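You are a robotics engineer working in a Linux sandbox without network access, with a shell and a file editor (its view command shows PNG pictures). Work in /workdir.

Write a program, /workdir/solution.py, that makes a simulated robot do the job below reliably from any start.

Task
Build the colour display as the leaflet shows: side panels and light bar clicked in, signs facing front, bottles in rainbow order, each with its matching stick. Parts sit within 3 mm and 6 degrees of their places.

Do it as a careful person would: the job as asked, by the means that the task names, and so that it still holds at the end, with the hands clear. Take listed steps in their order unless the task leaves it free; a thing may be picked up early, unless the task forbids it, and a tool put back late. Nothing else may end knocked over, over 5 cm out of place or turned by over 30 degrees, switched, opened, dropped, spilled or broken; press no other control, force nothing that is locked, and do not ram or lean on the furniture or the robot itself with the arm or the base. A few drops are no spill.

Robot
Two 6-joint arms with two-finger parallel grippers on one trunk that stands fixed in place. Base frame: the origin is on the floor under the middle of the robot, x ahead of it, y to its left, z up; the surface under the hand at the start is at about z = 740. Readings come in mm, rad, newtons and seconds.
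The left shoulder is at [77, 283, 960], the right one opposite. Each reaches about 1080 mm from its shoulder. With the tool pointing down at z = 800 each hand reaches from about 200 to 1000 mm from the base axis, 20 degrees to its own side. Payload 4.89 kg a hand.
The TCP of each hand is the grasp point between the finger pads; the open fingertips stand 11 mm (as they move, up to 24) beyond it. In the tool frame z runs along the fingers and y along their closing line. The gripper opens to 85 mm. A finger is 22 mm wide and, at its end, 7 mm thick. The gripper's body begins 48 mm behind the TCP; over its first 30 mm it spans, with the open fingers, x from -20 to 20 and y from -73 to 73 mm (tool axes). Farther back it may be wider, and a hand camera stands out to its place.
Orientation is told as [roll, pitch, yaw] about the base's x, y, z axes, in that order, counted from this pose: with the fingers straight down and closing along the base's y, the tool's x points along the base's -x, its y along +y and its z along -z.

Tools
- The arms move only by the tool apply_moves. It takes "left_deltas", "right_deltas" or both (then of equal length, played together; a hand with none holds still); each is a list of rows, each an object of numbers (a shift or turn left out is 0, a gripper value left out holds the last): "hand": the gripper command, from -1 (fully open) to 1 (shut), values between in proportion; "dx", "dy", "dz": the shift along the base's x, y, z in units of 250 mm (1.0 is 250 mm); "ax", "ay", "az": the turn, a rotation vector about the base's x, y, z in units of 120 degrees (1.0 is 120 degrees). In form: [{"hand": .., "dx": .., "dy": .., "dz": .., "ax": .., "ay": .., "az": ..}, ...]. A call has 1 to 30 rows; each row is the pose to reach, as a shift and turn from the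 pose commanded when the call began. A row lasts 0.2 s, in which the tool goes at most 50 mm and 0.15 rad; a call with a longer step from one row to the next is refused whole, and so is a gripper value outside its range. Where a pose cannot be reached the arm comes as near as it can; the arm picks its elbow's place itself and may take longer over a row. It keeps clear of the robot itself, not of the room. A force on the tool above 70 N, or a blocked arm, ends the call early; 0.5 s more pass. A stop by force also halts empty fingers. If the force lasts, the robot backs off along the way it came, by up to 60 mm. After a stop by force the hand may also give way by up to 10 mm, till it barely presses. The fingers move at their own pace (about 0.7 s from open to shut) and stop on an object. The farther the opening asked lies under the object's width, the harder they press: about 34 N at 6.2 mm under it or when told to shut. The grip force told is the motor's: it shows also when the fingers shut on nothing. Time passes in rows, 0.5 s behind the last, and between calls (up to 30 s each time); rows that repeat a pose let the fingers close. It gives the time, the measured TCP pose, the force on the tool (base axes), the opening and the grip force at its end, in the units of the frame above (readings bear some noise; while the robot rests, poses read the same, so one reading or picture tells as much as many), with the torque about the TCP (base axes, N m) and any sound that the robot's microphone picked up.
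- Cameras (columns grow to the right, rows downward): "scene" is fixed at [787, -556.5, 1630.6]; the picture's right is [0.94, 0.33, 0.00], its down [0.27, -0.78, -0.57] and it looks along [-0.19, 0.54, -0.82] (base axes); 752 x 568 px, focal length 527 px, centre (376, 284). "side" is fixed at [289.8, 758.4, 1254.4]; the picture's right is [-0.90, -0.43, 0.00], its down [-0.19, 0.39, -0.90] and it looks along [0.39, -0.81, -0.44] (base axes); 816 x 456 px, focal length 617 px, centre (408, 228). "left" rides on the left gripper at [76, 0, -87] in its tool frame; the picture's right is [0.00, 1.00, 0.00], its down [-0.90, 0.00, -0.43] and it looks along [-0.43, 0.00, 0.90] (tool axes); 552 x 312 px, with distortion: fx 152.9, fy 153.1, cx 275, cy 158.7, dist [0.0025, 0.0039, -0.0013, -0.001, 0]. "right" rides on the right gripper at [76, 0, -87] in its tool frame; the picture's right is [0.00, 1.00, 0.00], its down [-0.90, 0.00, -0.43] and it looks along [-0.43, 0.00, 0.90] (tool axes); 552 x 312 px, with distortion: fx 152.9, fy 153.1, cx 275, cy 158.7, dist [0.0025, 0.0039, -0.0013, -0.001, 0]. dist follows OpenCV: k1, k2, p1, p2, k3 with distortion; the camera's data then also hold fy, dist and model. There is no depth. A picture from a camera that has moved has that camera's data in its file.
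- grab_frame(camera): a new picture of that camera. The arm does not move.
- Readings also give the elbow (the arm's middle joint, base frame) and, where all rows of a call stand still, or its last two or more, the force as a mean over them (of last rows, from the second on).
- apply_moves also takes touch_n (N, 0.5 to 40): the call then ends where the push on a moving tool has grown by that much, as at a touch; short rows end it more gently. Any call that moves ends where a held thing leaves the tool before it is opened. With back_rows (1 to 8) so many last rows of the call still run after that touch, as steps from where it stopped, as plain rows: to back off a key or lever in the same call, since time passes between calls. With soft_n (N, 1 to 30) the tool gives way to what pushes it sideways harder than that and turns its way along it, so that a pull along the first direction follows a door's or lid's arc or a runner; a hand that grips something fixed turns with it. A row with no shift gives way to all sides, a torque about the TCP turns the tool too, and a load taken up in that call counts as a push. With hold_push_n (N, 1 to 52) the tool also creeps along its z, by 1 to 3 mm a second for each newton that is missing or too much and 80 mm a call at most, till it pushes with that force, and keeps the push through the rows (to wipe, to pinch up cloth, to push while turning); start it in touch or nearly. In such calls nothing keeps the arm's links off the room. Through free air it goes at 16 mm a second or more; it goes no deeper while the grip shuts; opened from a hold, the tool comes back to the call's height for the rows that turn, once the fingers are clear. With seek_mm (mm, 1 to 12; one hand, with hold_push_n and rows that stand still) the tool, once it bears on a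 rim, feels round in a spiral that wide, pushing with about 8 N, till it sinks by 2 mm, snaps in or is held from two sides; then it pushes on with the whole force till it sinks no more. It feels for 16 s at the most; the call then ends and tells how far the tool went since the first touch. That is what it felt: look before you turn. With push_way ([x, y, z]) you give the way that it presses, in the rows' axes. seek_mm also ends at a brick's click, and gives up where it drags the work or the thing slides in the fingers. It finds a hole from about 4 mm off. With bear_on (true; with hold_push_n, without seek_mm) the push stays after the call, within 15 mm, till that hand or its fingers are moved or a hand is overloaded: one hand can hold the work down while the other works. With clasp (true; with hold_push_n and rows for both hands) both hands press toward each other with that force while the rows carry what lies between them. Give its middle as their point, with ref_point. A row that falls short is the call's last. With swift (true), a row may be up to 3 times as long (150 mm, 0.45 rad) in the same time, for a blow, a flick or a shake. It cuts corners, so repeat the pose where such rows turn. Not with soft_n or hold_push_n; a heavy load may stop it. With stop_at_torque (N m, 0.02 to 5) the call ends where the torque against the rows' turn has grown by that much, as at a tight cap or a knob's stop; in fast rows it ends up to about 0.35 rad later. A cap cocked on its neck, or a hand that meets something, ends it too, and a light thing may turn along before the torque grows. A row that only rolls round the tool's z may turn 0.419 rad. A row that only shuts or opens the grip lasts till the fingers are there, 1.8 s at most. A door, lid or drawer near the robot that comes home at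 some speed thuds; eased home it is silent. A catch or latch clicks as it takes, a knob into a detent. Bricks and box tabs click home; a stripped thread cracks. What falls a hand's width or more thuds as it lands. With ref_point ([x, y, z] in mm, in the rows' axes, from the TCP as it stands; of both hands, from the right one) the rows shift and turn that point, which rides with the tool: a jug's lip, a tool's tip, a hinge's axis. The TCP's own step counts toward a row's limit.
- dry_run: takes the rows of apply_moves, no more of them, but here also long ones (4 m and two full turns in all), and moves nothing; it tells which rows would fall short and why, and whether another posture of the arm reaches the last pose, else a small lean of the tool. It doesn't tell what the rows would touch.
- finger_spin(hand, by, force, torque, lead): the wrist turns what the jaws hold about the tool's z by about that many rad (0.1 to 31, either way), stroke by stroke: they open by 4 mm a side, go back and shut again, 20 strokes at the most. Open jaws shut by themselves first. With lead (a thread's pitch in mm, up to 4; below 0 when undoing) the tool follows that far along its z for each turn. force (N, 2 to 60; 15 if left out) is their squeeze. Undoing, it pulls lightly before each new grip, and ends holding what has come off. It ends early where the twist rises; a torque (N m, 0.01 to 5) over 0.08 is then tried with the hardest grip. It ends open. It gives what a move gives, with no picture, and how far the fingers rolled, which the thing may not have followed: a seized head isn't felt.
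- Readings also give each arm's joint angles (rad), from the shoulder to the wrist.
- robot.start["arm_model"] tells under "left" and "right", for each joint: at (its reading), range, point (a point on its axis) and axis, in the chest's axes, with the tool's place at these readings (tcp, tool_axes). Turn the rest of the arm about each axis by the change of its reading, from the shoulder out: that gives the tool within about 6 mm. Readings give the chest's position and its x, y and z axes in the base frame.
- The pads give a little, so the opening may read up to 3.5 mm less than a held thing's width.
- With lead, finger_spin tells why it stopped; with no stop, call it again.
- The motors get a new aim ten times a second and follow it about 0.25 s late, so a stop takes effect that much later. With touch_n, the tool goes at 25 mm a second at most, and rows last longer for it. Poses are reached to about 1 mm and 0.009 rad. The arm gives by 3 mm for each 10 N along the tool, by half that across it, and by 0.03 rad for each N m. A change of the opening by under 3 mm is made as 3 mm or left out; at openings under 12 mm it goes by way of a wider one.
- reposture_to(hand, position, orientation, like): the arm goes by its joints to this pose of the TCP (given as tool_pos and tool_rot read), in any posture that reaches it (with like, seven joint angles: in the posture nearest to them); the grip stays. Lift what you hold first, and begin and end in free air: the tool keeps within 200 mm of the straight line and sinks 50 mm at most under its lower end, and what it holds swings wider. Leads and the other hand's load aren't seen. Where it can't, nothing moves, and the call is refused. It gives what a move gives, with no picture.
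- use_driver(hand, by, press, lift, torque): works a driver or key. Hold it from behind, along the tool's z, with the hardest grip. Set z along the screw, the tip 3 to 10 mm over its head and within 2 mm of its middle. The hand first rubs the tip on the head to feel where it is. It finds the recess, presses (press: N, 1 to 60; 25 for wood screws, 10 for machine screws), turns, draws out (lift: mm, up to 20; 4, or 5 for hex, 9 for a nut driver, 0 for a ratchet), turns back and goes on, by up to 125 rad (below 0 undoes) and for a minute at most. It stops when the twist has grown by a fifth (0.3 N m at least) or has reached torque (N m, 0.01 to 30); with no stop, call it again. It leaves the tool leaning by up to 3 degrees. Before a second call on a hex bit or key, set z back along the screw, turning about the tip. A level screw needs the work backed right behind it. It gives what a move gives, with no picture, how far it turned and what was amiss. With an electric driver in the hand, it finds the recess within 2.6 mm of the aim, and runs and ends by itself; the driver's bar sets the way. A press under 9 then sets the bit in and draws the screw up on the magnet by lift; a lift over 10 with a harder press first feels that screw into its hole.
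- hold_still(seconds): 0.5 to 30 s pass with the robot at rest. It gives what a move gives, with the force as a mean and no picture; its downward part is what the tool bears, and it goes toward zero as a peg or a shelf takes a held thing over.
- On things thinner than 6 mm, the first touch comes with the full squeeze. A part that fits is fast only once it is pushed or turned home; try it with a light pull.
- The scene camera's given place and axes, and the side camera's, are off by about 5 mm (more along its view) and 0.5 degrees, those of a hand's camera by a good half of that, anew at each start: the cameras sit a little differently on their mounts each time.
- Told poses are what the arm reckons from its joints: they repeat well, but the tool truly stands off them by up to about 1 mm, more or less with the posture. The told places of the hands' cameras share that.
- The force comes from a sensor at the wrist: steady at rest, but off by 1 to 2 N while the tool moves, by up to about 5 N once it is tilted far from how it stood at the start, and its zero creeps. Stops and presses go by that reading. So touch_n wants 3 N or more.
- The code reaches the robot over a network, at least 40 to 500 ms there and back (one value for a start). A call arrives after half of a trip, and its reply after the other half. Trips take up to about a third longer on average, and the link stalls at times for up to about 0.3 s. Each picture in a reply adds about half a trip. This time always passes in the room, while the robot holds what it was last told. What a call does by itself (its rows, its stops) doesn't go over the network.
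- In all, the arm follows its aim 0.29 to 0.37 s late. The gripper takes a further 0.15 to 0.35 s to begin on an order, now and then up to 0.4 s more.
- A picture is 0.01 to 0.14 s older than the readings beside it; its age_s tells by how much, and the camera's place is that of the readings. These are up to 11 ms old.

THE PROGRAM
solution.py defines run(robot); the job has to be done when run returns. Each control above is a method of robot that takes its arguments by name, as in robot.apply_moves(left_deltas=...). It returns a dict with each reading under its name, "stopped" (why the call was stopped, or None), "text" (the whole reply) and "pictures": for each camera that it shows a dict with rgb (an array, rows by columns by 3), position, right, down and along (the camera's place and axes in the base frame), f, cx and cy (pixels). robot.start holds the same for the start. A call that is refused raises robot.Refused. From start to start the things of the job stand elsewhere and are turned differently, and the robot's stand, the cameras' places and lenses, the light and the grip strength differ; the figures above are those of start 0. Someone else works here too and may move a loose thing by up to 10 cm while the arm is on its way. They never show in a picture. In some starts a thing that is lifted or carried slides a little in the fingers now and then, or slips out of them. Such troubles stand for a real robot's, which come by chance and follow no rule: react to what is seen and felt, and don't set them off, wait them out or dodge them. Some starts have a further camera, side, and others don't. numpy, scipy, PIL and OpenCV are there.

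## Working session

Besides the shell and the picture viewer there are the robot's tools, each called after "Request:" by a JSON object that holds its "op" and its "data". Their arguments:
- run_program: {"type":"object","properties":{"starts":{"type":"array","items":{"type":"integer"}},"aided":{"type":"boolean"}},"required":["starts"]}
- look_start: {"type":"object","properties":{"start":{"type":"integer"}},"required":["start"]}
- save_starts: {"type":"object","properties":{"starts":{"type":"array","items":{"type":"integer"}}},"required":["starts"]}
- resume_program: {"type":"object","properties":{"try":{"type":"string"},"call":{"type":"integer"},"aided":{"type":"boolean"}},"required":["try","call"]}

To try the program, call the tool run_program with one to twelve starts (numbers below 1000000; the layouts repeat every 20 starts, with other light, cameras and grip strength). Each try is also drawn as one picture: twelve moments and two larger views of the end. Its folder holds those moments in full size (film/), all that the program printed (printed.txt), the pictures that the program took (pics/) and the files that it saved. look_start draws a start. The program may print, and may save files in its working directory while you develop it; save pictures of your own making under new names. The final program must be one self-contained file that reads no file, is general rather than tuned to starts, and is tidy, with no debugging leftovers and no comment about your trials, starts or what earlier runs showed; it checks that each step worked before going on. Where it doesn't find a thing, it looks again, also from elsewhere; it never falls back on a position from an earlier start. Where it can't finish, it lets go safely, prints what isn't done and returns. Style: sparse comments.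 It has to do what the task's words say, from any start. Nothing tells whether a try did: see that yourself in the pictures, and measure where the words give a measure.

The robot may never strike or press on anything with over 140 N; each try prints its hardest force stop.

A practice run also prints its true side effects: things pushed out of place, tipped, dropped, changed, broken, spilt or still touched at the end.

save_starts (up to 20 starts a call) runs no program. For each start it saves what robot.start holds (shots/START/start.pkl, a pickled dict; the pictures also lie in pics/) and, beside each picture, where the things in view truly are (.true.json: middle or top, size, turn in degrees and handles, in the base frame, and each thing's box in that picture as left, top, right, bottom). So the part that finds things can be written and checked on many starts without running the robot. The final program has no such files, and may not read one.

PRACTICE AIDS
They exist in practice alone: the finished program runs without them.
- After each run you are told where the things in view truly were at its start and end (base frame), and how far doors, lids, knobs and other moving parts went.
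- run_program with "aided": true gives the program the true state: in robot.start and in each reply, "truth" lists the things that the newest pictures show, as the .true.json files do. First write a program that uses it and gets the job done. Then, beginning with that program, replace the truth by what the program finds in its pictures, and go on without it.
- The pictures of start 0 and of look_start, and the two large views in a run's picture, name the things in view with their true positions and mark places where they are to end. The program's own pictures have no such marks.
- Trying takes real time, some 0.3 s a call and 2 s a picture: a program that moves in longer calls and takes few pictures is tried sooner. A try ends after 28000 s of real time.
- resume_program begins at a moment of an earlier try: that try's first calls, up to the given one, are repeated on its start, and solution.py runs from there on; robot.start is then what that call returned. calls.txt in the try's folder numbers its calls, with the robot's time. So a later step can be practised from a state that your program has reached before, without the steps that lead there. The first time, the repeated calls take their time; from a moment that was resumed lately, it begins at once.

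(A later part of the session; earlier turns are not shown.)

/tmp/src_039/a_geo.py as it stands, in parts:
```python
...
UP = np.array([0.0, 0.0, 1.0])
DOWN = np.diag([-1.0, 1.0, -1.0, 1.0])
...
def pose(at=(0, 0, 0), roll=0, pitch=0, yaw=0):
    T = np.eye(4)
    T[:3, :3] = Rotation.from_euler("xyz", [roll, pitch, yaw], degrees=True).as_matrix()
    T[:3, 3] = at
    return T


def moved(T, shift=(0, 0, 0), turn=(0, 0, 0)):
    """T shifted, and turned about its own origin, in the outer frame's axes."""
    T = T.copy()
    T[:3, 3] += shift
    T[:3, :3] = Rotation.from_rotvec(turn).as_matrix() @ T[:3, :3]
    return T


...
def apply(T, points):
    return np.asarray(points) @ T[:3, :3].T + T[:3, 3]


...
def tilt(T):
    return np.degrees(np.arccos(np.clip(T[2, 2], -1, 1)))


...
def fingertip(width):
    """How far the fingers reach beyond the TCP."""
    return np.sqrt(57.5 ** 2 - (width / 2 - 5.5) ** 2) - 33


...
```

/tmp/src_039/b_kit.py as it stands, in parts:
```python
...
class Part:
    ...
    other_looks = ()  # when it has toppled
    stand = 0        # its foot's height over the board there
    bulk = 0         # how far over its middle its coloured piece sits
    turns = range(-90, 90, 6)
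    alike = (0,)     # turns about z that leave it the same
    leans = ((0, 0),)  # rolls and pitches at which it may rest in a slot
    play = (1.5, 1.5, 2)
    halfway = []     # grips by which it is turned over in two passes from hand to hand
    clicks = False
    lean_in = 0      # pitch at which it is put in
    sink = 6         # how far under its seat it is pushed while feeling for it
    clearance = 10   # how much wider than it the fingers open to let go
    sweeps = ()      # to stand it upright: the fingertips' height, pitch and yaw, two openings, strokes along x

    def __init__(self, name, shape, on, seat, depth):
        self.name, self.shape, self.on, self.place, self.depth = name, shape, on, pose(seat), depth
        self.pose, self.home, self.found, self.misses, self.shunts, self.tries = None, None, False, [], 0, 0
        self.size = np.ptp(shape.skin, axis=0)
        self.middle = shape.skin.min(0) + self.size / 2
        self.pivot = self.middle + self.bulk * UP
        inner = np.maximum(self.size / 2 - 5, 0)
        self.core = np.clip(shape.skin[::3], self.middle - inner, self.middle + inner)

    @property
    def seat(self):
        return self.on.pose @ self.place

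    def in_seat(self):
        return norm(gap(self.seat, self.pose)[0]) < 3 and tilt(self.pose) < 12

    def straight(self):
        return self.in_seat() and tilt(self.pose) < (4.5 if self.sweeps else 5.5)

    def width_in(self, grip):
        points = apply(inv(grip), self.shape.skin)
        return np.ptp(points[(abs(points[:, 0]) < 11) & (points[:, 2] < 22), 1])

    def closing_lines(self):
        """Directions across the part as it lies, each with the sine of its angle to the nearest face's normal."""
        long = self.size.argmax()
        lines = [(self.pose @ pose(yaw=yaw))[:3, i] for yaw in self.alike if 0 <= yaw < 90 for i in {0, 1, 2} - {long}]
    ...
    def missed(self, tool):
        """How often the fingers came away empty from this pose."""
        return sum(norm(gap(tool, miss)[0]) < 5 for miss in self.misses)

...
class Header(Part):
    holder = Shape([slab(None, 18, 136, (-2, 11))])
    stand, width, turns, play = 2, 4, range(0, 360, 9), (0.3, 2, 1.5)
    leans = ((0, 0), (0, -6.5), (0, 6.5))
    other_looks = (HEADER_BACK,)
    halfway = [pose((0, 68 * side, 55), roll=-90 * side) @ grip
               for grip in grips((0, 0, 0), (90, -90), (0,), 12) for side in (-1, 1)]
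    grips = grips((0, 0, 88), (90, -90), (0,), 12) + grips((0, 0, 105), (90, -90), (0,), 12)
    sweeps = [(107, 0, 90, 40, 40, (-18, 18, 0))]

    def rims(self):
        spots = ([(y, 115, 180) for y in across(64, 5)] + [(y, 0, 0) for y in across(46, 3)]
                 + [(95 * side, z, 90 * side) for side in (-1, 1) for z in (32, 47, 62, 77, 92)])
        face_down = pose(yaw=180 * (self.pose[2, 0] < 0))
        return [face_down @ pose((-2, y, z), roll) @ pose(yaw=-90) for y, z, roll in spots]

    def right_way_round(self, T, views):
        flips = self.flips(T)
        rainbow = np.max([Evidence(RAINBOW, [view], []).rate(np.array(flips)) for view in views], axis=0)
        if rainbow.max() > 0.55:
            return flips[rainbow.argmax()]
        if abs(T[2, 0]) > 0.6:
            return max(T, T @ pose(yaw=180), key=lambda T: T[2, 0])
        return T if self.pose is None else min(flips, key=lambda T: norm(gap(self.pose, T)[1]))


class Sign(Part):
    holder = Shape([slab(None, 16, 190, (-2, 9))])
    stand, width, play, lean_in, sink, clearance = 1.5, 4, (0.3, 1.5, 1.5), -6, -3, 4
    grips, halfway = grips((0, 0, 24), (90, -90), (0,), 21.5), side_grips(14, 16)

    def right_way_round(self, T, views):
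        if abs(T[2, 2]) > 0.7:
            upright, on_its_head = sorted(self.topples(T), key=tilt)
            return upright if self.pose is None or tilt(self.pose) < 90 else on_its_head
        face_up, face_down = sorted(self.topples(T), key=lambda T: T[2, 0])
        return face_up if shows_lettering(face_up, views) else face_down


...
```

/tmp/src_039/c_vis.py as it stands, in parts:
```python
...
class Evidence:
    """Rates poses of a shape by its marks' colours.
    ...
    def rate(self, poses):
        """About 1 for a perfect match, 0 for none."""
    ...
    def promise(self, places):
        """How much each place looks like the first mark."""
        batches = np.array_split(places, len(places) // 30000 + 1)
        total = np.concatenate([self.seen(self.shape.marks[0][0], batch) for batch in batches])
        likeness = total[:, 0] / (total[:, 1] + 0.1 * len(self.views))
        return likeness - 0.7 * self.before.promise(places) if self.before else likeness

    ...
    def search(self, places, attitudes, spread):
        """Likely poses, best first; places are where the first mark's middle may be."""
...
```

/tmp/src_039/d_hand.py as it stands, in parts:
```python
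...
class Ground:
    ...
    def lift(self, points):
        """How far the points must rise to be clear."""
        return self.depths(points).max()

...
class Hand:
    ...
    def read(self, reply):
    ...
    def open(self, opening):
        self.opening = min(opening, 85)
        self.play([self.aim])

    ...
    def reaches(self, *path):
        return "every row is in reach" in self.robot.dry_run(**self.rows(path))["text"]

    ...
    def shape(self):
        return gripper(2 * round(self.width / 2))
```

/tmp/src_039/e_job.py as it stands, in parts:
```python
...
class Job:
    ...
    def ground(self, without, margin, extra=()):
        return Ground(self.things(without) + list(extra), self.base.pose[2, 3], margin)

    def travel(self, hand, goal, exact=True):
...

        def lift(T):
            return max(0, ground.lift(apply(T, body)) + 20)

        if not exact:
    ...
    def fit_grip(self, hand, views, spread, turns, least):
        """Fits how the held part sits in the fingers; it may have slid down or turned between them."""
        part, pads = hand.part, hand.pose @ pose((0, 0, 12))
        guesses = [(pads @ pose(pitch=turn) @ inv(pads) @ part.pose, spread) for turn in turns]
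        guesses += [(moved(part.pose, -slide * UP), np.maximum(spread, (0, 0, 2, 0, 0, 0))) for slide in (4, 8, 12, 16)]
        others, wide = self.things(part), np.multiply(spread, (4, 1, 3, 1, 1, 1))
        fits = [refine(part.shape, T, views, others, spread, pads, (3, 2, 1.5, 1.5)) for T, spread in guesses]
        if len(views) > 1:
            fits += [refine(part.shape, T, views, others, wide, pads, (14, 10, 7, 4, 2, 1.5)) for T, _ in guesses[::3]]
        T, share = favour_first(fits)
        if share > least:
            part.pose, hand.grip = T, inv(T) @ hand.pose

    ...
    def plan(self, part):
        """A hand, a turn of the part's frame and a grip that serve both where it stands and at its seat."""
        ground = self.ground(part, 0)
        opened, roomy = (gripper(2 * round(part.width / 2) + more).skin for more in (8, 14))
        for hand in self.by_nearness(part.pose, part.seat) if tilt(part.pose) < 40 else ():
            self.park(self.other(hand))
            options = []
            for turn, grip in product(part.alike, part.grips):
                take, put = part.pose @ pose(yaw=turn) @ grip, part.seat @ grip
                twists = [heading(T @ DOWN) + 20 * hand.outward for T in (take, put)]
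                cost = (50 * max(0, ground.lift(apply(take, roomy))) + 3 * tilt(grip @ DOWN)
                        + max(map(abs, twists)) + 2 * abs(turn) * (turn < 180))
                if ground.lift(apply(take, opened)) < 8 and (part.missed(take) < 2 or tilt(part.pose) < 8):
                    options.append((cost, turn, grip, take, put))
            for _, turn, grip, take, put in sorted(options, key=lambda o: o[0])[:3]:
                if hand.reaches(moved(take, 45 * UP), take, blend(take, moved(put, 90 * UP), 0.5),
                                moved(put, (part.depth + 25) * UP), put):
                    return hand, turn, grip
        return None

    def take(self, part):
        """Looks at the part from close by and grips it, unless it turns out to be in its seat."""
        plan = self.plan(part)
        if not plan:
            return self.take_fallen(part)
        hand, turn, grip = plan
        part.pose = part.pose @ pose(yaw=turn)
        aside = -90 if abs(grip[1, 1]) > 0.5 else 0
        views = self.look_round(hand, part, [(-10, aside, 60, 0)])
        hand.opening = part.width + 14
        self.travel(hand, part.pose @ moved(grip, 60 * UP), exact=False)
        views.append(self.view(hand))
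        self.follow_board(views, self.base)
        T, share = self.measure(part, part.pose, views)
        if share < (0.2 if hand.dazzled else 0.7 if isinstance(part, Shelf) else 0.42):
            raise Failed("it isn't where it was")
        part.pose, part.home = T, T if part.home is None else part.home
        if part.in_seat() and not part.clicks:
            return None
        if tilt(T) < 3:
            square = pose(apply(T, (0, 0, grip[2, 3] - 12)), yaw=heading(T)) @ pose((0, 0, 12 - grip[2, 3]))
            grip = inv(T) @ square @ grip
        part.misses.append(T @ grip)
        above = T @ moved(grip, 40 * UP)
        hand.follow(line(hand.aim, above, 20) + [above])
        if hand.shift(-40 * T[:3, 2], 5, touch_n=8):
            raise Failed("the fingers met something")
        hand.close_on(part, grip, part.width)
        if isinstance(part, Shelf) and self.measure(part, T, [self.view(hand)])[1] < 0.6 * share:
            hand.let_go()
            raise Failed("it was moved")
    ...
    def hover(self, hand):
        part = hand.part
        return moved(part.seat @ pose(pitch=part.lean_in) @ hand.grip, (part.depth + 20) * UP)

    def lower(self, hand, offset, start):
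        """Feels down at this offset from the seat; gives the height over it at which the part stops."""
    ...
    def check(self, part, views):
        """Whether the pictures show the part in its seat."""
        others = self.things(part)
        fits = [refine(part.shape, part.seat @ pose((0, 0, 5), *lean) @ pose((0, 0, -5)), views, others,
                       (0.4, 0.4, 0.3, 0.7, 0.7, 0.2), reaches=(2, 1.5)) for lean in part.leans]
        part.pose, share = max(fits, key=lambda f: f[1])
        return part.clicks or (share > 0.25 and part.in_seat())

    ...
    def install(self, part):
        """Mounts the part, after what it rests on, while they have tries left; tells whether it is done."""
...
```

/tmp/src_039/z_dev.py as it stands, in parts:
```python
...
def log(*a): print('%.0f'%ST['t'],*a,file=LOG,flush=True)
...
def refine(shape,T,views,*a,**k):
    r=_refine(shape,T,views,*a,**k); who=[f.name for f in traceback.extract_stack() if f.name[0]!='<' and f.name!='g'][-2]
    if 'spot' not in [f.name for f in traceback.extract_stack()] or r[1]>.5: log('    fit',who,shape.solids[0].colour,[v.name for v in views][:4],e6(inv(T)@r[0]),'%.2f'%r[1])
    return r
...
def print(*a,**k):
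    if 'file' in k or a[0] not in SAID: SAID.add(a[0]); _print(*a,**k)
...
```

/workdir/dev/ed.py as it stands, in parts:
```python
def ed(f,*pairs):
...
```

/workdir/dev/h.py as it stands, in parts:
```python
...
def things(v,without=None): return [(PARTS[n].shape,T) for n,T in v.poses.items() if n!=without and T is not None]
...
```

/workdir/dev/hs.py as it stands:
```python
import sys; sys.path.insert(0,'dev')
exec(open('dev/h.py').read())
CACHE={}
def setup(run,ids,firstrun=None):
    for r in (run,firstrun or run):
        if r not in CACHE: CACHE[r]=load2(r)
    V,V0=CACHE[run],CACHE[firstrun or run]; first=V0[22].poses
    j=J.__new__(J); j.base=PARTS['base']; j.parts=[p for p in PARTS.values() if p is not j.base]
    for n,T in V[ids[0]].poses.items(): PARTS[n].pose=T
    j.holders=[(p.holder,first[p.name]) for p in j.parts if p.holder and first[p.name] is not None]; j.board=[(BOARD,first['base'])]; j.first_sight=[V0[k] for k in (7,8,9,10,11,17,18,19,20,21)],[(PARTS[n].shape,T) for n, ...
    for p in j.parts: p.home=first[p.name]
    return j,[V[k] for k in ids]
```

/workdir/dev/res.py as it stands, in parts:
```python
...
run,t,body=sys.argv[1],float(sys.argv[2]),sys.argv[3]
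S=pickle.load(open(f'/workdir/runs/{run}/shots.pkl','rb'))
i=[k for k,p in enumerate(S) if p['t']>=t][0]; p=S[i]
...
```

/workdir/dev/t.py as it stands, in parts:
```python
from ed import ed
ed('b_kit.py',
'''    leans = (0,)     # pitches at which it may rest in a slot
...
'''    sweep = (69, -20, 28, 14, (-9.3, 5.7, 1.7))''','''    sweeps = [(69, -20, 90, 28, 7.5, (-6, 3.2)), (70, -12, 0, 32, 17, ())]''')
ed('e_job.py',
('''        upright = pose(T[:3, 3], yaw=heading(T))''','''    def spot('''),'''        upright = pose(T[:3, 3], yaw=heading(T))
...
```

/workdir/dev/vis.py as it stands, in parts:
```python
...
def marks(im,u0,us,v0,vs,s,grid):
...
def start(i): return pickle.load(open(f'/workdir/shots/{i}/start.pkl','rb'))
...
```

```bash
cd /workdir; sed -n 240,300p runs/039_start204/calls.txt | awk '{printf "%s:%s:%s ", $1,$2,substr($4,1,4)}'; echo; cat runs/039_start204/pics/181_right.json | head -c 900; echo; ls runs/039_start204/pics | grep png | sort -n | sed -n 52,72p | tr '\n' ' '; ls runs/039_start204/film
```

```text
240:509.4:appl 241:511.1:appl 242:512.3:repo 243:512.6:grab 244:513.2:dry_ 245:516.6:appl 246:516.9:grab 247:520.2:appl 248:520.6:grab 249:522.5:appl 250:525.3:appl 251:527.0:appl 252:528.7:appl 253:532.0:appl 254:532.3:grab 255:533.7:appl 256:534.9:appl 257:539.0:appl 258:540.9:appl 259:542.6:appl 260:543.8:repo 261:544.1:grab 262:549.2:appl 263:549.5:grab 264:551.1:appl 265:553.0:appl 266:554.1:appl 267:557.3:appl 268:562.2:appl 269:565.1:appl 270:566.6:appl 271:568.0:appl 272:569.1:repo 273:571.7:appl 274:572.0:grab 275:573.6:appl 276:575.6:appl 277:576.7:appl 278:579.8:appl 279:584.5:appl 280:587.5:appl 281:589.0:appl 282:590.4:appl 283:591.5:repo 284:594.1:appl 285:594.4:grab 286:596.0:appl 287:597.9:appl 288:599.1:appl 289:602.0:appl 290:606.8:appl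 291:609.7:appl 292:611.2:appl 293:612.6:appl 294:613.8:repo 295:616.5:appl 296:616.8:grab 297:618.4:appl 298:620.3:appl 299:621.5:appl 300:624.6:appl 
{"position": [606.6, -175.7, 1082.6], "right": [-0.9999, 0.0015, 0.0171], "down": [0.0087, 0.901, 0.4336], "along": [-0.0148, 0.4337, -0.9009], "f": 152.9, "cx": 275.0, "cy": 158.7, "fy": 153.1, "dist": [0.0025, 0.0039, -0.0013, -0.001, 0], "model": "radial", "age_s": 0.042}
214_left.png 221_left.png 226_right.png 228_right.png 235_right.png 242_right.png 245_right.png 247_right.png 254_right.png 261_right.png 265_right.png 267_right.png 273_right.png 281_right.png 284_right.png 286_right.png 292_right.png 300_right.png 302_right.png 314_right.png 325_right.png 00_0s.png
01_60s.png
02_143s.png
03_235s.png
04_365s.png
05_568s.png
06_785s.png
07_1023s.png
08_1307s.png
09_1630s.png
10_2021s.png
11_2407s.png
```

```bash
cd /workdir; cat > dev/tp.py <<'E'
# tp.py RUN t0-t1 ... : pictures of a tidy run
import sys,glob,os,cv2,numpy as np
run='/workdir/runs/'+sys.argv[1]; R=[list(map(float,a.split('-'))) for a in sys.argv[2:]]
P=sorted([p for p in glob.glob(run+'/pics/*.png') if not os.path.basename(p).startswith('000')],key=lambda p:int(os.path.basename(p).split('_')[0]))
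G=[l.split() for l in open(run+'/calls.txt') if 'grab' in l]; print(len(P),len(G))
ims=[]
for p,g in zip(P,G):
    if any(a<float(g[1])<b for a,b in R):
        im=cv2.imread(p)[::-1,::-1].copy(); cv2.putText(im,'%s c%s t%s'%(os.path.basename(p),g[0],g[1]),(2,14),0,.5,(0,255,255)); ims.append(im)
while len(ims)%3: ims.append(0*ims[0])
cv2.imwrite('/workdir/v/a.png',np.vstack([np.hstack(ims[i:i+3]) for i in range(0,len(ims),3)]))
E
python3 dev/tp.py 039_start204 320-337 362-375 543-573
```

```text
248 248
```

View /workdir/v/a.png

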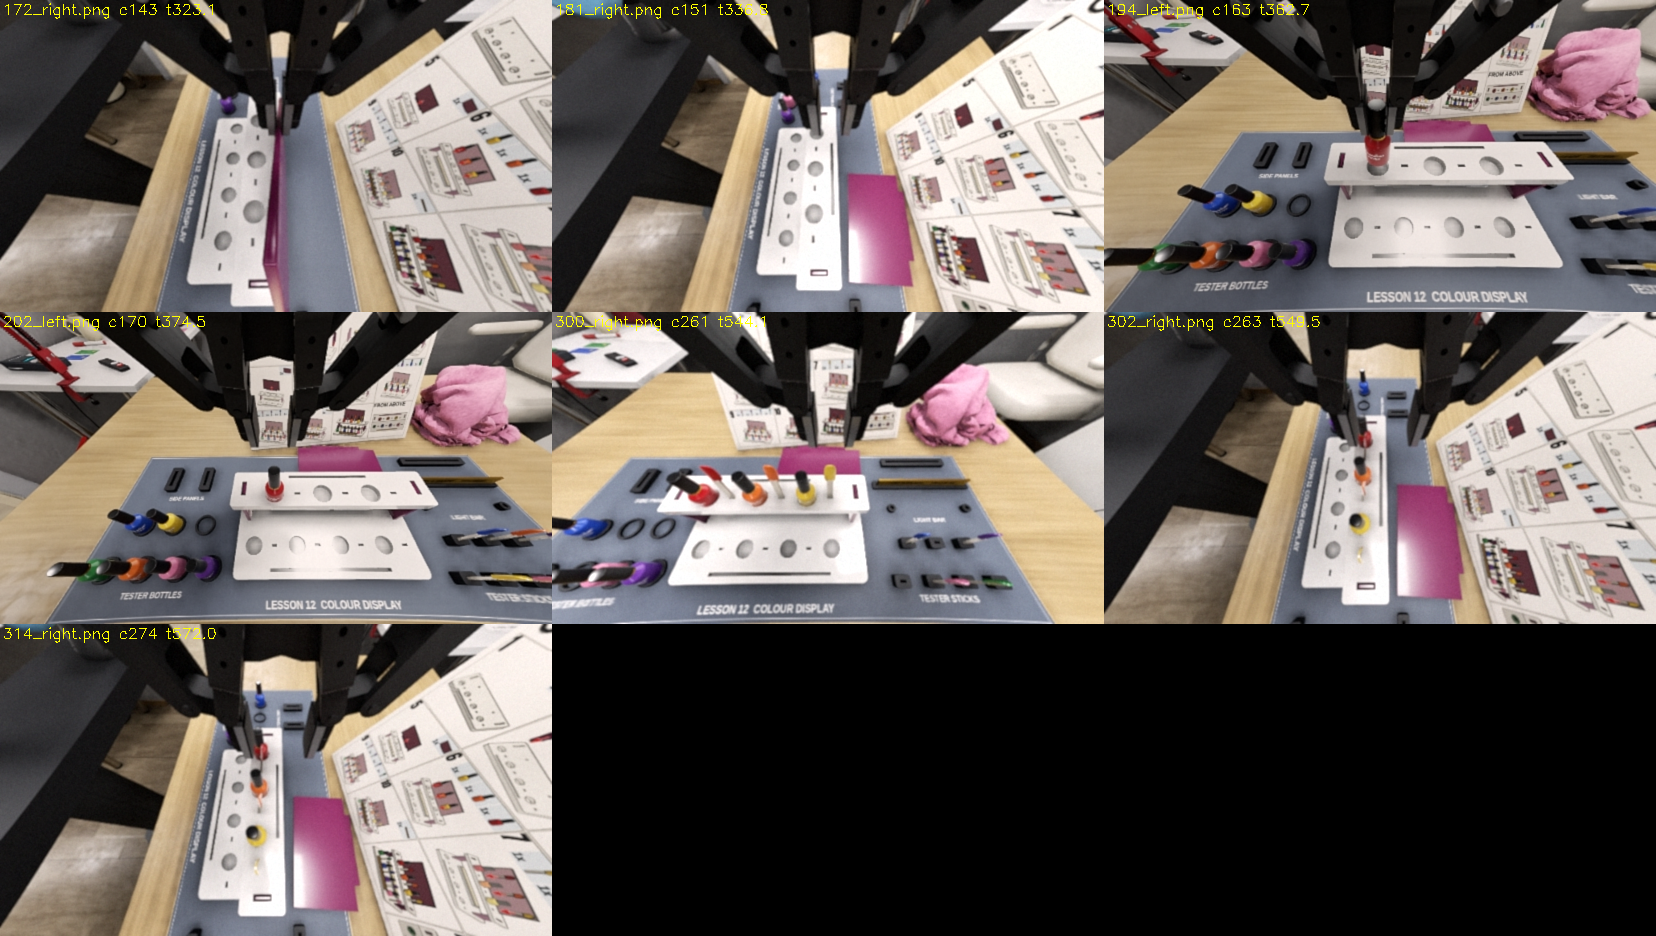

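```bash
cd /workdir; for r in $(ls runs | grep -E '^0(2[5-9]|3[0-8]|40)'); do f=runs/$r/log.txt; [ -f $f ] || continue; a=$(grep -E "(DAB|LETGO) header" $f | sed -E 's/ +/ /g; s/\[ /[/g' | python3 -c "
import sys,re
o=[]
for l in sys.stdin:
    b=re.findall(r'\[([^]]*)\]',l)
    if 'DAB' in l: v=b[1].split(); o.append('%s/%s'%(v[2],b[2].split()[2]))
    elif abs(float(b[0].split()[2]))<15: o.append('L%s/%s|'%(b[0].split()[2],b[1].split()[2]))
print(' '.join(o))"); [ -n "$a" ] && echo $r $a; done | cut -c1-150 | tail -62
```

```text
035_start41 9.6/0.4 9.5/1. 9.4/0.6 9.5/0.4 0.1/0.1 L0.1/0.1|
035_start42 0.3/0.6 L0.3/0.6|
035_start43 -1.1/0.6 L-1.1/0.6|
035_start44 0.7/1.2 L0.7/1.2|
035_start46 -0./0.6 L-0./0.6|
035_start49 9.2/0.8 9.2/0.6 9.2/0.2 8.5/-0.3 -0.3/1. L-0.3/1.|
036_start41 20./-0.1 16.4/0.2 16.3/-0.3 16.1/-0.3 -5.8/-0.9 L-5.8/-0.9|
037_start44 L9.2/-2.5|
038_start3 L9.7/0.2| -3./-1.2 L-3./-1.2|
038_start6 L10.7/-1.6| L10.7/2.7| -0.6/1.1 L-0.6/1.1|
038_start9 -0.3/0.9 L-0.3/0.9|
040_start203 -0.5/0.4 L-0.5/0.4|
040_start204 7.3/0.5 7.8/0.4 8./1. 6.7/0.9 L-0.4/4.8|
040_start205 -0.2/1. L-0.2/1.|
```

```bash
cd /workdir; cat > solution.py <<'E'
def run(robot):
    def show(r):
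        print(r['t'], r.get('right_tool_pos'), r.get('right_tool_rot'), r.get('right_wrist_force'), r.get('right_torque'), r.get('stopped'))
        print([(t['name'],t['centre'],t['yaw'],t['tilt']) for t in r.get('truth') or [] if t['name'] in('header sign','upper display shelf')])
    show(robot.start); print(robot.start['text'][-400:])
    show(robot.grab_frame(camera='right'))
E
```

```text
(no output)
```

Request:
{"op": "resume_program", "data": {"try": "039_start204", "call": 147, "aided": true}}

```text
start 204: the program crashed; ended at 332 s after 1 calls; force stops 0; side effects: display header is still touched; picture: runs/041_start204/film.png
truly, at the start (base frame, mm): upper display shelf middle [679.0, -100.0, 756.0], turned -90.0 degrees; header sign middle [695.0, -378.0, 809.0], turned -90.0 degrees; red tester bottle middle [557.0, 110.0, 784.0], turned -115.0 degrees; orange tester bottle middle [492.0, 190.0, 784.0], turned -78.0 degrees; yellow tester bottle middle [557.0, 165.0, 784.0], turned -91.0 degrees; red tester stick middle [480.0, -433.0, 788.0], turned -90.0 degrees; orange tester stick middle [530.0, -364.0, 788.0], turned -90.0 degrees; yellow tester stick middle [480.0, -295.0, 788.0], turned -90.0 degrees; green tester bottle middle [492.0, 245.0, 784.0], turned -104.0 degrees; blue tester bottle middle [557.0, 220.0, 784.0], turned -67.0 degrees; purple tester bottle middle [492.0, 85.0, 784.0], turned -80.0 degrees; pink tester bottle middle [492.0, 135.0, 784.0], turned -93.0 degrees; green tester stick middle [480.0, -387.0, 788.0], turned -90.0 degrees; blue tester stick middle [530.0, -318.0, 788.0], turned -90.0 degrees; purple tester stick middle [530.0, -410.0, 788.0], turned -90.0 degrees; pink tester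 stick middle [480.0, -341.0, 788.0], turned -90.0 degrees
truly, at the end (base frame, mm): upper display shelf middle [586.0, -99.0, 830.0], turned -90.0 degrees; header sign middle [613.0, -133.0, 860.0], turned -95.0 degrees; red tester bottle middle [557.0, 110.0, 784.0], turned -115.0 degrees; orange tester bottle middle [492.0, 190.0, 784.0], turned -78.0 degrees; yellow tester bottle middle [557.0, 165.0, 784.0], turned -91.0 degrees; red tester stick middle [480.0, -433.0, 788.0], turned -90.0 degrees; orange tester stick middle [530.0, -364.0, 788.0], turned -90.0 degrees; yellow tester stick middle [480.0, -295.0, 788.0], turned -90.0 degrees; green tester bottle middle [492.0, 245.0, 784.0], turned -104.0 degrees; blue tester bottle middle [557.0, 220.0, 784.0], turned -67.0 degrees; purple tester bottle middle [492.0, 85.0, 784.0], turned -80.0 degrees; pink tester bottle middle [492.0, 135.0, 784.0], turned -93.0 degrees; green tester stick middle [480.0, -387.0, 788.0], turned -90.0 degrees; blue tester stick middle [530.0, -318.0, 788.0], turned -90.0 degrees; purple tester stick middle [530.0, -410.0, 788.0], turned -90.0 degrees; pink tester stick middle [480.0, -341.0, 788.0], turned -90.0 degrees
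331.5 [606.8, -98.2, 924.6] [-0.003, -0.009, 1.566] [5.1, -0.7, 1.0] [0.07, -0.44, -0.15] None
[('upper display shelf', [586.0, -99.0, 830.0], -90.0, 0), ('header sign', [613.0, -133.0, 860.0], -95.0, 33)]
.009, 1.566]
right_wrist_force: [5.1, -0.7, 1.0]
right_torque: [0.07, -0.44, -0.15]
right_width: 5.3
right_grasp_force: 37.1
right_joint angles: [0.316, 0.415, 0.0, 1.641, 2.061, 1.564, -1.248]
right_elbow: [221.1, -360.0, 1349.0]
right joints allow a turn about the tool's z of: [4.189, -1.745]
chest position: [0.2, 0.2, 960.1]
chest axes: [[1.0, 0.0, -0.0001], [0.0, 1.0, 0.0], [0.0001, 0.0, 1.0]]
Traceback (most recent call last):
  File "solution.py", line 6, in run
    show(robot.grab_frame(camera='right'))
    ~~~~^^^^^^^^^^^^^^^^^^^^^^^^^^^^^^^^^^
  File "solution.py", line 3, in show
    print(r['t'], r.get('right_tool_pos'), r.get('right_tool_rot'), r.get('right_wrist_force'), r.get('right_torque'), r.get('stopped'))
          ~^^^^^
KeyError: 't'
```

```bash
cd /workdir; sed -i "s/r\['t'\]/r.get('t')/; s/; print(robot.start\['text'\]\[-400:\])//" solution.py
```

```text
(no output)
```

Request:
{"op": "resume_program", "data": {"try": "039_start204", "call": 142, "aided": true}}

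```text
start 204: the program ran to its end; ended at 323 s after 1 calls; force stops 0; side effects: display header is still touched; picture: runs/042_start204/film.png
truly, at the start (base frame, mm): upper display shelf middle [679.0, -100.0, 756.0], turned -90.0 degrees; header sign middle [695.0, -378.0, 809.0], turned -90.0 degrees; red tester bottle middle [557.0, 110.0, 784.0], turned -115.0 degrees; orange tester bottle middle [492.0, 190.0, 784.0], turned -78.0 degrees; yellow tester bottle middle [557.0, 165.0, 784.0], turned -91.0 degrees; red tester stick middle [480.0, -433.0, 788.0], turned -90.0 degrees; orange tester stick middle [530.0, -364.0, 788.0], turned -90.0 degrees; yellow tester stick middle [480.0, -295.0, 788.0], turned -90.0 degrees; green tester bottle middle [492.0, 245.0, 784.0], turned -104.0 degrees; blue tester bottle middle [557.0, 220.0, 784.0], turned -67.0 degrees; purple tester bottle middle [492.0, 85.0, 784.0], turned -80.0 degrees; pink tester bottle middle [492.0, 135.0, 784.0], turned -93.0 degrees; green tester stick middle [480.0, -387.0, 788.0], turned -90.0 degrees; blue tester stick middle [530.0, -318.0, 788.0], turned -90.0 degrees; purple tester stick middle [530.0, -410.0, 788.0], turned -90.0 degrees; pink tester stick middle [480.0, -341.0, 788.0], turned -90.0 degrees
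truly, at the end (base frame, mm): upper display shelf middle [587.0, -99.0, 830.0], turned -90.0 degrees; header sign middle [612.0, -134.0, 893.0], turned -93.0 degrees; red tester bottle middle [557.0, 110.0, 784.0], turned -115.0 degrees; orange tester bottle middle [492.0, 190.0, 784.0], turned -78.0 degrees; yellow tester bottle middle [557.0, 165.0, 784.0], turned -91.0 degrees; red tester stick middle [480.0, -433.0, 788.0], turned -90.0 degrees; orange tester stick middle [530.0, -364.0, 788.0], turned -90.0 degrees; yellow tester stick middle [480.0, -295.0, 788.0], turned -90.0 degrees; green tester bottle middle [492.0, 245.0, 784.0], turned -104.0 degrees; blue tester bottle middle [557.0, 220.0, 784.0], turned -67.0 degrees; purple tester bottle middle [492.0, 85.0, 784.0], turned -80.0 degrees; pink tester bottle middle [492.0, 135.0, 784.0], turned -93.0 degrees; green tester stick middle [480.0, -387.0, 788.0], turned -90.0 degrees; blue tester stick middle [530.0, -318.0, 788.0], turned -90.0 degrees; purple tester stick middle [530.0, -410.0, 788.0], turned -90.0 degrees; pink tester stick middle [480.0, -341.0, 788.0], turned -90.0 degrees
322.8 [608.4, -99.6, 957.4] [0.001, -0.007, 1.564] [3.9, -0.6, 0.0] [0.04, -0.45, -0.13] None
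[('upper display shelf', [587.0, -99.0, 830.0], -90.0, 0), ('header sign', [612.0, -134.0, 893.0], -93.0, 32)]
None None None None None None
[('upper display shelf', [587.0, -99.0, 830.0], -90.0, 0), ('header sign', [612.0, -134.0, 893.0], -93.0, 32)]
```

```bash
cd /workdir; awk '$2>1080 && $2<1400' runs/039_start204/calls.txt | awk '{printf "%s:%s:%s ", $1,$2,substr($4,1,3)}'; python3 -c "
import cv2,numpy as np
d='runs/039_start204/film/'
cv2.imwrite('v/b.png',np.hstack([cv2.imread(d+n) for n in ('08_1307s.png','09_1630s.png')]))"
```

```text
554:1081.6:app 555:1083.3:app 556:1085.6:app 557:1088.3:app 558:1089.8:app 559:1091.2:app 560:1092.4:rep 561:1095.0:app 562:1095.3:gra 563:1095.9:dry 564:1101.3:app 565:1101.6:gra 566:1106.6:app 567:1106.9:gra 568:1108.7:app 569:1111.2:app 570:1112.7:app 571:1114.4:app 572:1119.2:app 573:1119.5:gra 574:1120.8:app 575:1121.9:app 576:1125.1:app 577:1126.3:app 578:1128.0:app 579:1129.1:app 580:1131.0:app 581:1132.7:app 582:1134.5:app 583:1135.6:rep 584:1136.0:gra 585:1141.4:app 586:1141.7:gra 587:1144.7:app 588:1145.0:gra 589:1150.4:app 590:1155.6:app 591:1156.0:gra 592:1159.0:app 593:1159.3:gra 594:1163.3:app 595:1167.9:app 596:1168.3:gra 597:1171.2:app 598:1171.5:gra 599:1177.5:app 600:1177.9:gra 601:1181.7:app 602:1182.0:gra 603:1187.0:app 604:1187.3:gra 605:1192.2:app 606:1192.5:gra 607:1227.7:app 608:1228.0:gra 609:1233.0:app 610:1233.3:gra 611:1236.5:app 612:1236.8:gra 613:1239.6:app 614:1240.0:gra 615:1243.9:dry 616:1244.2:dry 617:1244.5:dry 618:1244.9:dry 619:1245.2:dry 620:1245.7:dry 621:1246.1:dry 622:1246.4:dry 623:1246.8:dry 624:1247.1:dry 625:1247.5:dry 626:1247.8:dry 627:1248.2:dry 628:1248.5:dry 629:1248.8:dry 630:1253.5:app 631:1254.6:rep 632:1257.0:app 633:1258.1:rep 634:1259.4:app 635:1260.5:rep 636:1262.4:app 637:1263.5:rep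 638:1263.9:gra 639:1265.3:app 640:1266.5:rep 641:1266.9:gra 642:1268.2:app 643:1269.4:rep 644:1269.7:gra 645:1271.2:app 646:1272.3:rep 647:1272.7:gra 648:1306.8:app 649:1307.1:gra 650:1312.1:app 651:1312.4:gra 652:1315.6:app 653:1315.9:gra 654:1318.6:app 655:1319.0:gra 656:1322.7:dry 657:1323.0:dry 658:1323.4:dry 659:1323.7:dry 660:1324.1:dry 661:1324.4:dry 662:1324.8:dry 663:1325.1:dry 664:1325.5:dry 665:1330.2:app 666:1331.4:rep 667:1333.5:app 668:1334.7:rep 669:1335.8:app 670:1336.9:rep 671:1338.7:app 672:1339.8:rep 673:1340.2:gra 674:1341.5:app 675:1342.6:rep 676:1343.0:gra 677:1344.3:app 678:1345.4:rep 679:1345.8:gra 680:1350.7:app 681:1351.1:gra 682:1386.0:app 683:1386.3:gra 684:1391.3:app 685:1391.6:gra 686:1394.8:app 687:1395.1:gra 688:1397.9:app 689:1398.2:gra 
```

View /workdir/v/b.png

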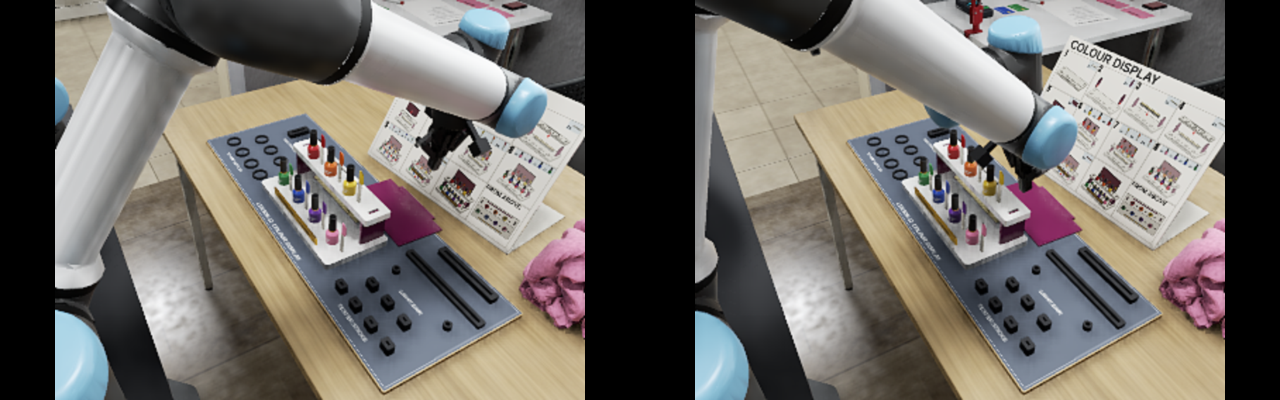

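```bash
cd /workdir; bash dev/mk.sh src/z_dev.py; cat dev/h.py | head -40; cat > dev/chk.py <<'E'
exec(open('dev/hs.py').read())
import re,collections
R=collections.defaultdict(list)
for run in sys.argv[1:]:
    ids=None
    for l in open('runs/%s/log.txt'%run):
        if 'fit check' in l: ids=eval(re.search(r'\[[^]]*\]',l)[0])
        m=re.search(r'CHECK (.*) (True|False)',l)
        if m and ids:
            j,vs=setup(run,ids); p=PARTS[m[1]]
            if p.on is not j.base and not p.on.in_seat(): continue
            others=j.things(p)
            fits=[refine(p.shape,p.seat@pose((0,0,5),*lean)@pose((0,0,-5)),vs,others,(0.4,0.4,0.3,0.7,0.7,0.2),reaches=(2,1.5)) for lean in p.leans]
            T,sh=max(fits,key=lambda f:f[1])
            ev=Evidence(p.shape,vs,[]); 
            R[type(p).__name__,len(vs)].append((round(float(ev.promise(apply(T,p.shape.marks[0][2])).mean()),2),round(float(ev.rate(T[None])[0]),2),round(float(sh),2),run[4:],ids[0],m[2][0]))
    CACHE.clear()
for k,v in sorted(R.items()): print(k,len(v),'med',np.median([x[:3] for x in v],0),'minshare',min(x[2] for x in v),sorted(v)[:3])
E
python3 dev/chk.py 035_start4{1,2,3,4,6,9} 038_start{2,3,6,9} 040_start20{3,4,5}
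```

```text
1794 solution.py
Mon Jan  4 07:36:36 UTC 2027
import glob,pickle,time,sys
exec(''.join(open(f).read() for f in sorted(glob.glob('/workdir/src/[a-y]_*.py'))))
from vis import save,tile,up
np.set_printoptions(precision=2,suppress=True,linewidth=170)
class FH:
    def __init__(s): s.mount=np.eye(4); s.balance=np.ones(3)
def load(run):
    H={'left':FH(),'right':FH()}; V={}
    for p in pickle.load(open(f'/workdir/runs/{run}/shots.pkl','rb')):
        if p['cam'] not in H: continue
        if isinstance(p['rgb'],bytes): p['rgb']=cv2.imdecode(np.frombuffer(p['rgb'],np.uint8),1)[...,::-1]
        T=np.eye(4); T[:3,:3]=p['tR']; T[:3,3]=p['tp']
        g=[(gripper(round(w)),P) for P,w in p['hands'].values()] if 'hands' in p else [(gripper(round(p['w'])),T)]
        v=View(p,H[p['cam']],g); v.tool=T; v.truth={t['name']:t for t in p.get('truth') or []}; v.name=p['name']; V[p['name']]=v
    return H,V
def e6(T): return np.r_[T[:3,3],Rotation.from_matrix(T[:3,:3]).as_euler('xyz',degrees=True)]
def draw(v,shape,T,others=(),s=3,crop=True,pad=15,reach=1.5):
    im=up(v.rgb.clip(0,255).astype(np.uint8),s); S=list(outline(v,shape,T,others))
    e=find_edges(v,S,inv(v.pose)@T,reach); uv=v.project(apply(T,e[:,:3]))
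    for a,b,w in zip(uv,e[:,3:5],e[:,7]):
        a=tuple(((a+.5)*s-.5).round().astype(int)); b=tuple(((b+.5)*s-.5).round().astype(int))
        if w>.3: cv2.line(im,a,b,(255,255,0),1)
        cv2.circle(im,a,1 if s>3 else 0,(0,255,0) if w>.3 else (255,0,0),-1)
    if crop:
        q=v.project(apply(T,shape.skin)); lo=(q.min(0)-pad).clip(0).astype(int)*s; hi=(q.max(0)+pad).astype(int)*s; im=im[lo[1]:hi[1],lo[0]:hi[0]]
    return im[::-1,::-1].copy()
RUNS9=(('009_start13',(647,0)),('009_start2',(697,50)),('009_start9',(697,-150)),('009_start18',(647,-100)))
def cal9(run,b):
    H,V=load(run)
    for s in H: T,sh=calibrate(H[s],[V[s[0]+'c%d'%i] for i in range(5)],pose([*b,749]))
    return H,V,T
BOT=dict(red=(10,210),yellow=(10,265),blue=(10,320),purple=(-55,185),pink=(-55,235),orange=(-55,290),green=(-55,345))
STK=dict(yellow=(-68,-195),pink=(-68,-241),green=(-68,-287),red=(-68,-333),blue=(-18,-218),orange=(-18,-264),purple=(-18,-310))
def load2(run):
    S=pickle.load(open(f'/workdir/runs/{run}/shots.pkl','rb')); H,V=load(run)
    for k,(m,b) in S[-1]['mounts'].items(): H[k].mount,H[k].balance=m,b
    for p in S: V[p['name']].poses=p['poses']; V[p['name']].t=p['t']; V[p['name']].cam=p['cam']
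    return V
_b=Part('base',BASE,None,(0,0,0),0); PARTS={p.name:p for p in [_b]+leaflet(_b)}
def things(v,without=None): return [(PARTS[n].shape,T) for n,T in v.poses.items() if n!=without and T is not None]
('Bar', 1) 13 med [0.51 0.64 0.5 ] minshare 0.0 [(0.0, 0.0, 0.0, 'start2', 33, 'T'), (0.5, 0.67, 0.45, 'start204', 36, 'T'), (0.51, 0.64, 0.46, 'start42', 33, 'T')]
('Bar', 4) 7 med [0.13 0.13 0.71] minshare 0.65 [(0.06, 0.06, 0.71, 'start42', 126, 'T'), (0.09, 0.09, 0.69, 'start42', 120, 'T'), (0.09, 0.09, 0.78, 'start46', 119, 'T')]
('Bottle', 1) 48 med [0.38 0.54 0.75] minshare 0.43 [(0.3, 0.35, 0.43, 'start44', 49, 'T'), (0.3, 0.42, 0.72, 'start43', 87, 'T'), (0.31, 0.42, 0.48, 'start43', 46, 'T')]
('Bottle', 4) 49 med [0.45 0.59 0.81] minshare 0.64 [(0.33, 0.5, 0.82, 'start49', 127, 'T'), (0.34, 0.48, 0.79, 'start44', 127, 'T'), (0.35, 0.5, 0.81, 'start43', 130, 'T')]
('Header', 1) 19 med [0.22 0.18 0.79] minshare 0.36 [(0.0, 0.0, 0.4, 'start3', 88, 'T'), (0.12, 0.12, 0.85, 'start41', 42, 'T'), (0.15, 0.15, 0.86, 'start205', 42, 'T')]
('Header', 4) 7 med [0.47 0.72 0.84] minshare 0.73 [(0.46, 0.73, 0.84, 'start42', 120, 'T'), (0.47, 0.7, 0.84, 'start41', 125, 'T'), (0.47, 0.71, 0.87, 'start43', 130, 'T')]
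('Panel', 1) 26 med [0.68 0.69 0.71] minshare 0.59 [(0.62, 0.63, 0.64, 'start46', 25, 'T'), (0.67, 0.65, 0.6, 'start49', 32, 'T'), (0.67, 0.65, 0.77, 'start203', 29, 'T')]
('Panel', 4) 14 med [0.07 0.08 0.72] minshare 0.57 [(0.06, 0.06, 0.67, 'start49', 127, 'T'), (0.06, 0.07, 0.71, 'start44', 127, 'T'), (0.07, 0.06, 0.61, 'start42', 120, 'T')]
('Shelf', 1) 13 med [0.77 0.87 0.94] minshare 0.9 [(0.68, 0.88, 0.97, 'start3', 44, 'T'), (0.76, 0.86, 0.93, 'start46', 38, 'T'), (0.76, 0.88, 0.94, 'start44', 41, 'T')]
('Shelf', 3) 6 med [0.77 0.61 0.97] minshare 0.97 [(0.75, 0.6, 0.98, 'start9', 65, 'T'), (0.75, 0.62, 0.97, 'start9', 91, 'T'), (0.76, 0.57, 0.97, 'start3', 84, 'T')]
('Shelf', 4) 7 med [0.53 0.51 0.98] minshare 0.98 [(0.53, 0.5, 0.98, 'start41', 125, 'T'), (0.53, 0.5, 0.98, 'start43', 130, 'T'), (0.53, 0.51, 0.98, 'start42', 126, 'T')]
('Sign', 1) 6 med [0.23 0.25 0.45] minshare 0.07 [(0.0, 0.0, 0.07, 'start49', 124, 'F'), (0.02, 0.02, 0.11, 'start42', 117, 'F'), (0.21, 0.22, 0.47, 'start46', 118, 'T')]
('Sign', 2) 2 med [0.66 0.71 0.81] minshare 0.8 [(0.63, 0.68, 0.8, 'start42', 118, 'T'), (0.69, 0.73, 0.81, 'start49', 125, 'T')]
('Sign', 4) 7 med [0.39 0.42 0.6 ] minshare 0.48 [(0.13, 0.14, 0.48, 'start49', 127, 'T'), (0.15, 0.16, 0.52, 'start42', 120, 'T'), (0.16, 0.17, 0.53, 'start42', 126, 'T')]
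('Stick', 1) 145 med [0.42 0.37 0.68] minshare 0.3 [(0.0, -0.01, 0.41, 'start42', 111, 'T'), (0.0, 0.01, 0.48, 'start42', 70, 'T'), (0.0, 0.03, 0.58, 'start49', 116, 'T')]
('Stick', 4) 49 med [0.68 0.59 0.75] minshare 0.54 [(0.27, 0.21, 0.79, 'start41', 125, 'T'), (0.28, 0.26, 0.72, 'start44', 127, 'T'), (0.29, 0.22, 0.74, 'start42', 120, 'T')]
```

```bash
cd /workdir; sed -i 's/sorted(v)\[:3\])/sorted(v)[:int(__import__("os").environ.get("N",3))])/' dev/chk.py; N=20 python3 dev/chk.py 035_start4{1,2,3,4,6,9} 038_start{2,3,6,9} 040_start20{3,4,5} | grep "Header', 1"; grep -E "CHECK header|RESULT header" runs/038_start{2,3,6,9}/log.txt | cut -c1-200
```

```text
('Header', 1) 19 med [0.22 0.18 0.79] minshare 0.36 [(0.0, 0.0, 0.4, 'start3', 88, 'T'), (0.12, 0.12, 0.85, 'start41', 42, 'T'), (0.15, 0.15, 0.86, 'start205', 42, 'T'), (0.16, 0.14, 0.84, 'start203', 42, 'T'), (0.17, 0.16, 0.6, 'start42', 42, 'T'), (0.18, 0.17, 0.85, 'start44', 45, 'T'), (0.18, 0.29, 0.71, 'start49', 45, 'T'), (0.2, 0.09, 0.36, 'start9', 95, 'T'), (0.21, 0.2, 0.74, 'start49', 74, 'T'), (0.22, 0.17, 0.77, 'start44', 70, 'T'), (0.23, 0.17, 0.71, 'start46', 42, 'T'), (0.24, 0.18, 0.78, 'start41', 67, 'T'), (0.24, 0.19, 0.85, 'start46', 67, 'T'), (0.24, 0.26, 0.88, 'start42', 67, 'T'), (0.26, 0.2, 0.79, 'start43', 67, 'T'), (0.26, 0.2, 0.85, 'start6', 105, 'T'), (0.27, 0.33, 0.69, 'start204', 45, 'T'), (0.36, 0.18, 0.83, 'start43', 42, 'T'), (0.82, 0.69, 0.85, 'start49', 73, 'T')]
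runs/038_start2/log.txt:909 RESULT header sign False
runs/038_start3/log.txt:678   CHECK header sign True [ 0.  -0.  -0.   0.   0.2 -0.2] ERR [144.9  -5.8 122.5] tilt 72/0.2
runs/038_start3/log.txt:678 RESULT header sign True
runs/038_start6/log.txt:872   CHECK header sign True [ 0.1 -0.1  0.   0.3  0.5 -0.1] ERR [ 0.4 -0.2 -0.8] tilt 0/0.2
runs/038_start6/log.txt:872 RESULT header sign True
runs/038_start9/log.txt:763   CHECK header sign True [-0.   0.   0.  -0.  -0.2 -0.1] ERR [ 2.   0.6 -0.3] tilt 3/0.5
runs/038_start9/log.txt:763 RESULT header sign True
```

```bash
cd /workdir; python3 - <<'E'
import sys; sys.path.insert(0,'dev')
from ed import ed
ed('b_kit.py',
'''    clicks = False
''','''    clicks = False
    telling = 0.25   # the share of its edges that must show in its seat
''',
'''    stand, width, turns, play = 2, 4, range(0, 360, 9), (0.3, 2, 1.5)
''','''    stand, width, turns, play, telling = 2, 4, range(0, 360, 9), (0.3, 2, 1.5), 0.55
''',
'''    stand, width, play, lean_in, sink, clearance = 1.5, 4, (0.3, 1.5, 1.5), -6, -3, 4
''','''    stand, width, play, telling, lean_in, sink, clearance = 1.5, 4, (0.3, 1.5, 1.5), 0.35, -6, -3, 4
''')
ed('d_hand.py',
'''    @property
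    def shape(self):''','''    @property
    def slack(self):
        """How far the held part may slide down and still be held."""
        if not self.part:
            return 0
        points = apply(inv(self.grip), self.part.shape.skin)
        return fingertip(self.width) - 4 - points[abs(points[:, 0]) < 11, 2].min(initial=20)

    @property
    def shape(self):''')
ed('e_job.py',
'''        def lift(T):
            return max(0, ground.lift(apply(T, body)) + 20)
''','''        def lift(T, clearance=max(20, hand.slack)):
            return max(0, ground.lift(apply(T, body)) + clearance)
''',
'''        guesses += [(moved(part.pose, -slide * UP), np.maximum(spread, (0, 0, 2, 0, 0, 0))) for slide in (4, 8, 12, 16)]
''','''        guesses += [(moved(part.pose, -slide * UP), np.maximum(spread, (0, 0, 2, 0, 0, 0)))
                    for slide in np.arange(4, max(17, hand.slack + 2), 4)]
''',
'''(part.depth + 20) * UP)

    def lower''','''(part.depth + max(20, hand.slack)) * UP)

    def lower''',
'(share > 0.25 and part.in_seat())','(share > part.telling and part.in_seat())')
E
grep -n "hover\|depth + " src/e_job.py
```

```text
303:                                moved(put, (part.depth + 25) * UP), put):
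415:                cost = (slant + 8 * max(0, slant - 38) - 3 * depth + tight + 70 * abs(rim[2, 0])
422:                path.append(hook(T @ place, slant - 5 * step, depth + (28 - depth) * step / steps, yaw))
589:        self.travel(hand, moved(part.seat @ hand.grip, (part.depth + 30) * UP))
610:    def hover(self, hand):
612:        return moved(part.seat @ pose(pitch=part.lean_in) @ hand.grip, (part.depth + max(20, hand.slack)) * UP)
632:            if height > part.depth + 2:
641:        self.travel(hand, self.hover(hand))
648:            hand.play(line(hand.aim, self.hover(hand), 20))
```

```bash
cd /workdir; python3 - <<'E'
import sys; sys.path.insert(0,'dev')
from ed import ed
ed('e_job.py',
'''"""A hand, a turn of the part's frame and a grip that serve both where it stands and at its seat."""''',
'''"""A hand, a turn of the part's frame, a grip and an opening that serve where it stands and at its seat."""''',
('''                cost = (50 * max(0, ground.lift(apply(take, roomy)))''','''                if hand.reaches(moved(take, 45'''),
'''                tight = max(0, ground.lift(apply(take, roomy)))
                cost = 50 * tight + 3 * tilt(grip @ DOWN) + max(map(abs, twists)) + 2 * abs(turn) * (turn < 180)
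                if ground.lift(apply(take, opened)) < 8 and (part.missed(take) < 2 or part.in_holder()):
                    options.append((cost, turn, grip, take, put, tight))
            for _, turn, grip, take, put, tight in sorted(options, key=lambda o: o[0])[:3]:
''',
'return hand, turn, grip\n','return hand, turn, grip, part.width + (14 if tight < 8 else 8)\n',
'hand, turn, grip = plan','hand, turn, grip, opening = plan',
'hand.opening = part.width + 14','hand.opening = opening',
'''            grip = inv(T) @ square @ grip
''','''            # the fingers square a thin part, any other keeps its lean
            T, grip = (square, grip) if part.width < 10 else (T, inv(T) @ square @ grip)
''')
ed('b_kit.py','''    def straight(self):''','''    def in_holder(self):
        return self.holder and tilt(self.pose) < 8

    def straight(self):''')
E
cat > /tmp/b.py <<'E'
def body(s,P):
    p=P['header sign']; s.done.discard(p); p.found=False
    for q in s.parts: q.tries=4
    s.install(p); log('RESULT',p in s.done)
E
python3 dev/res.py 040_start204 397 /tmp/b.py
```

```text
1836 solution.py
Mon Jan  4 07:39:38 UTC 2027
shot 46 t 403.7 call ['191', '404.0', 's', 'grab_frame']
```

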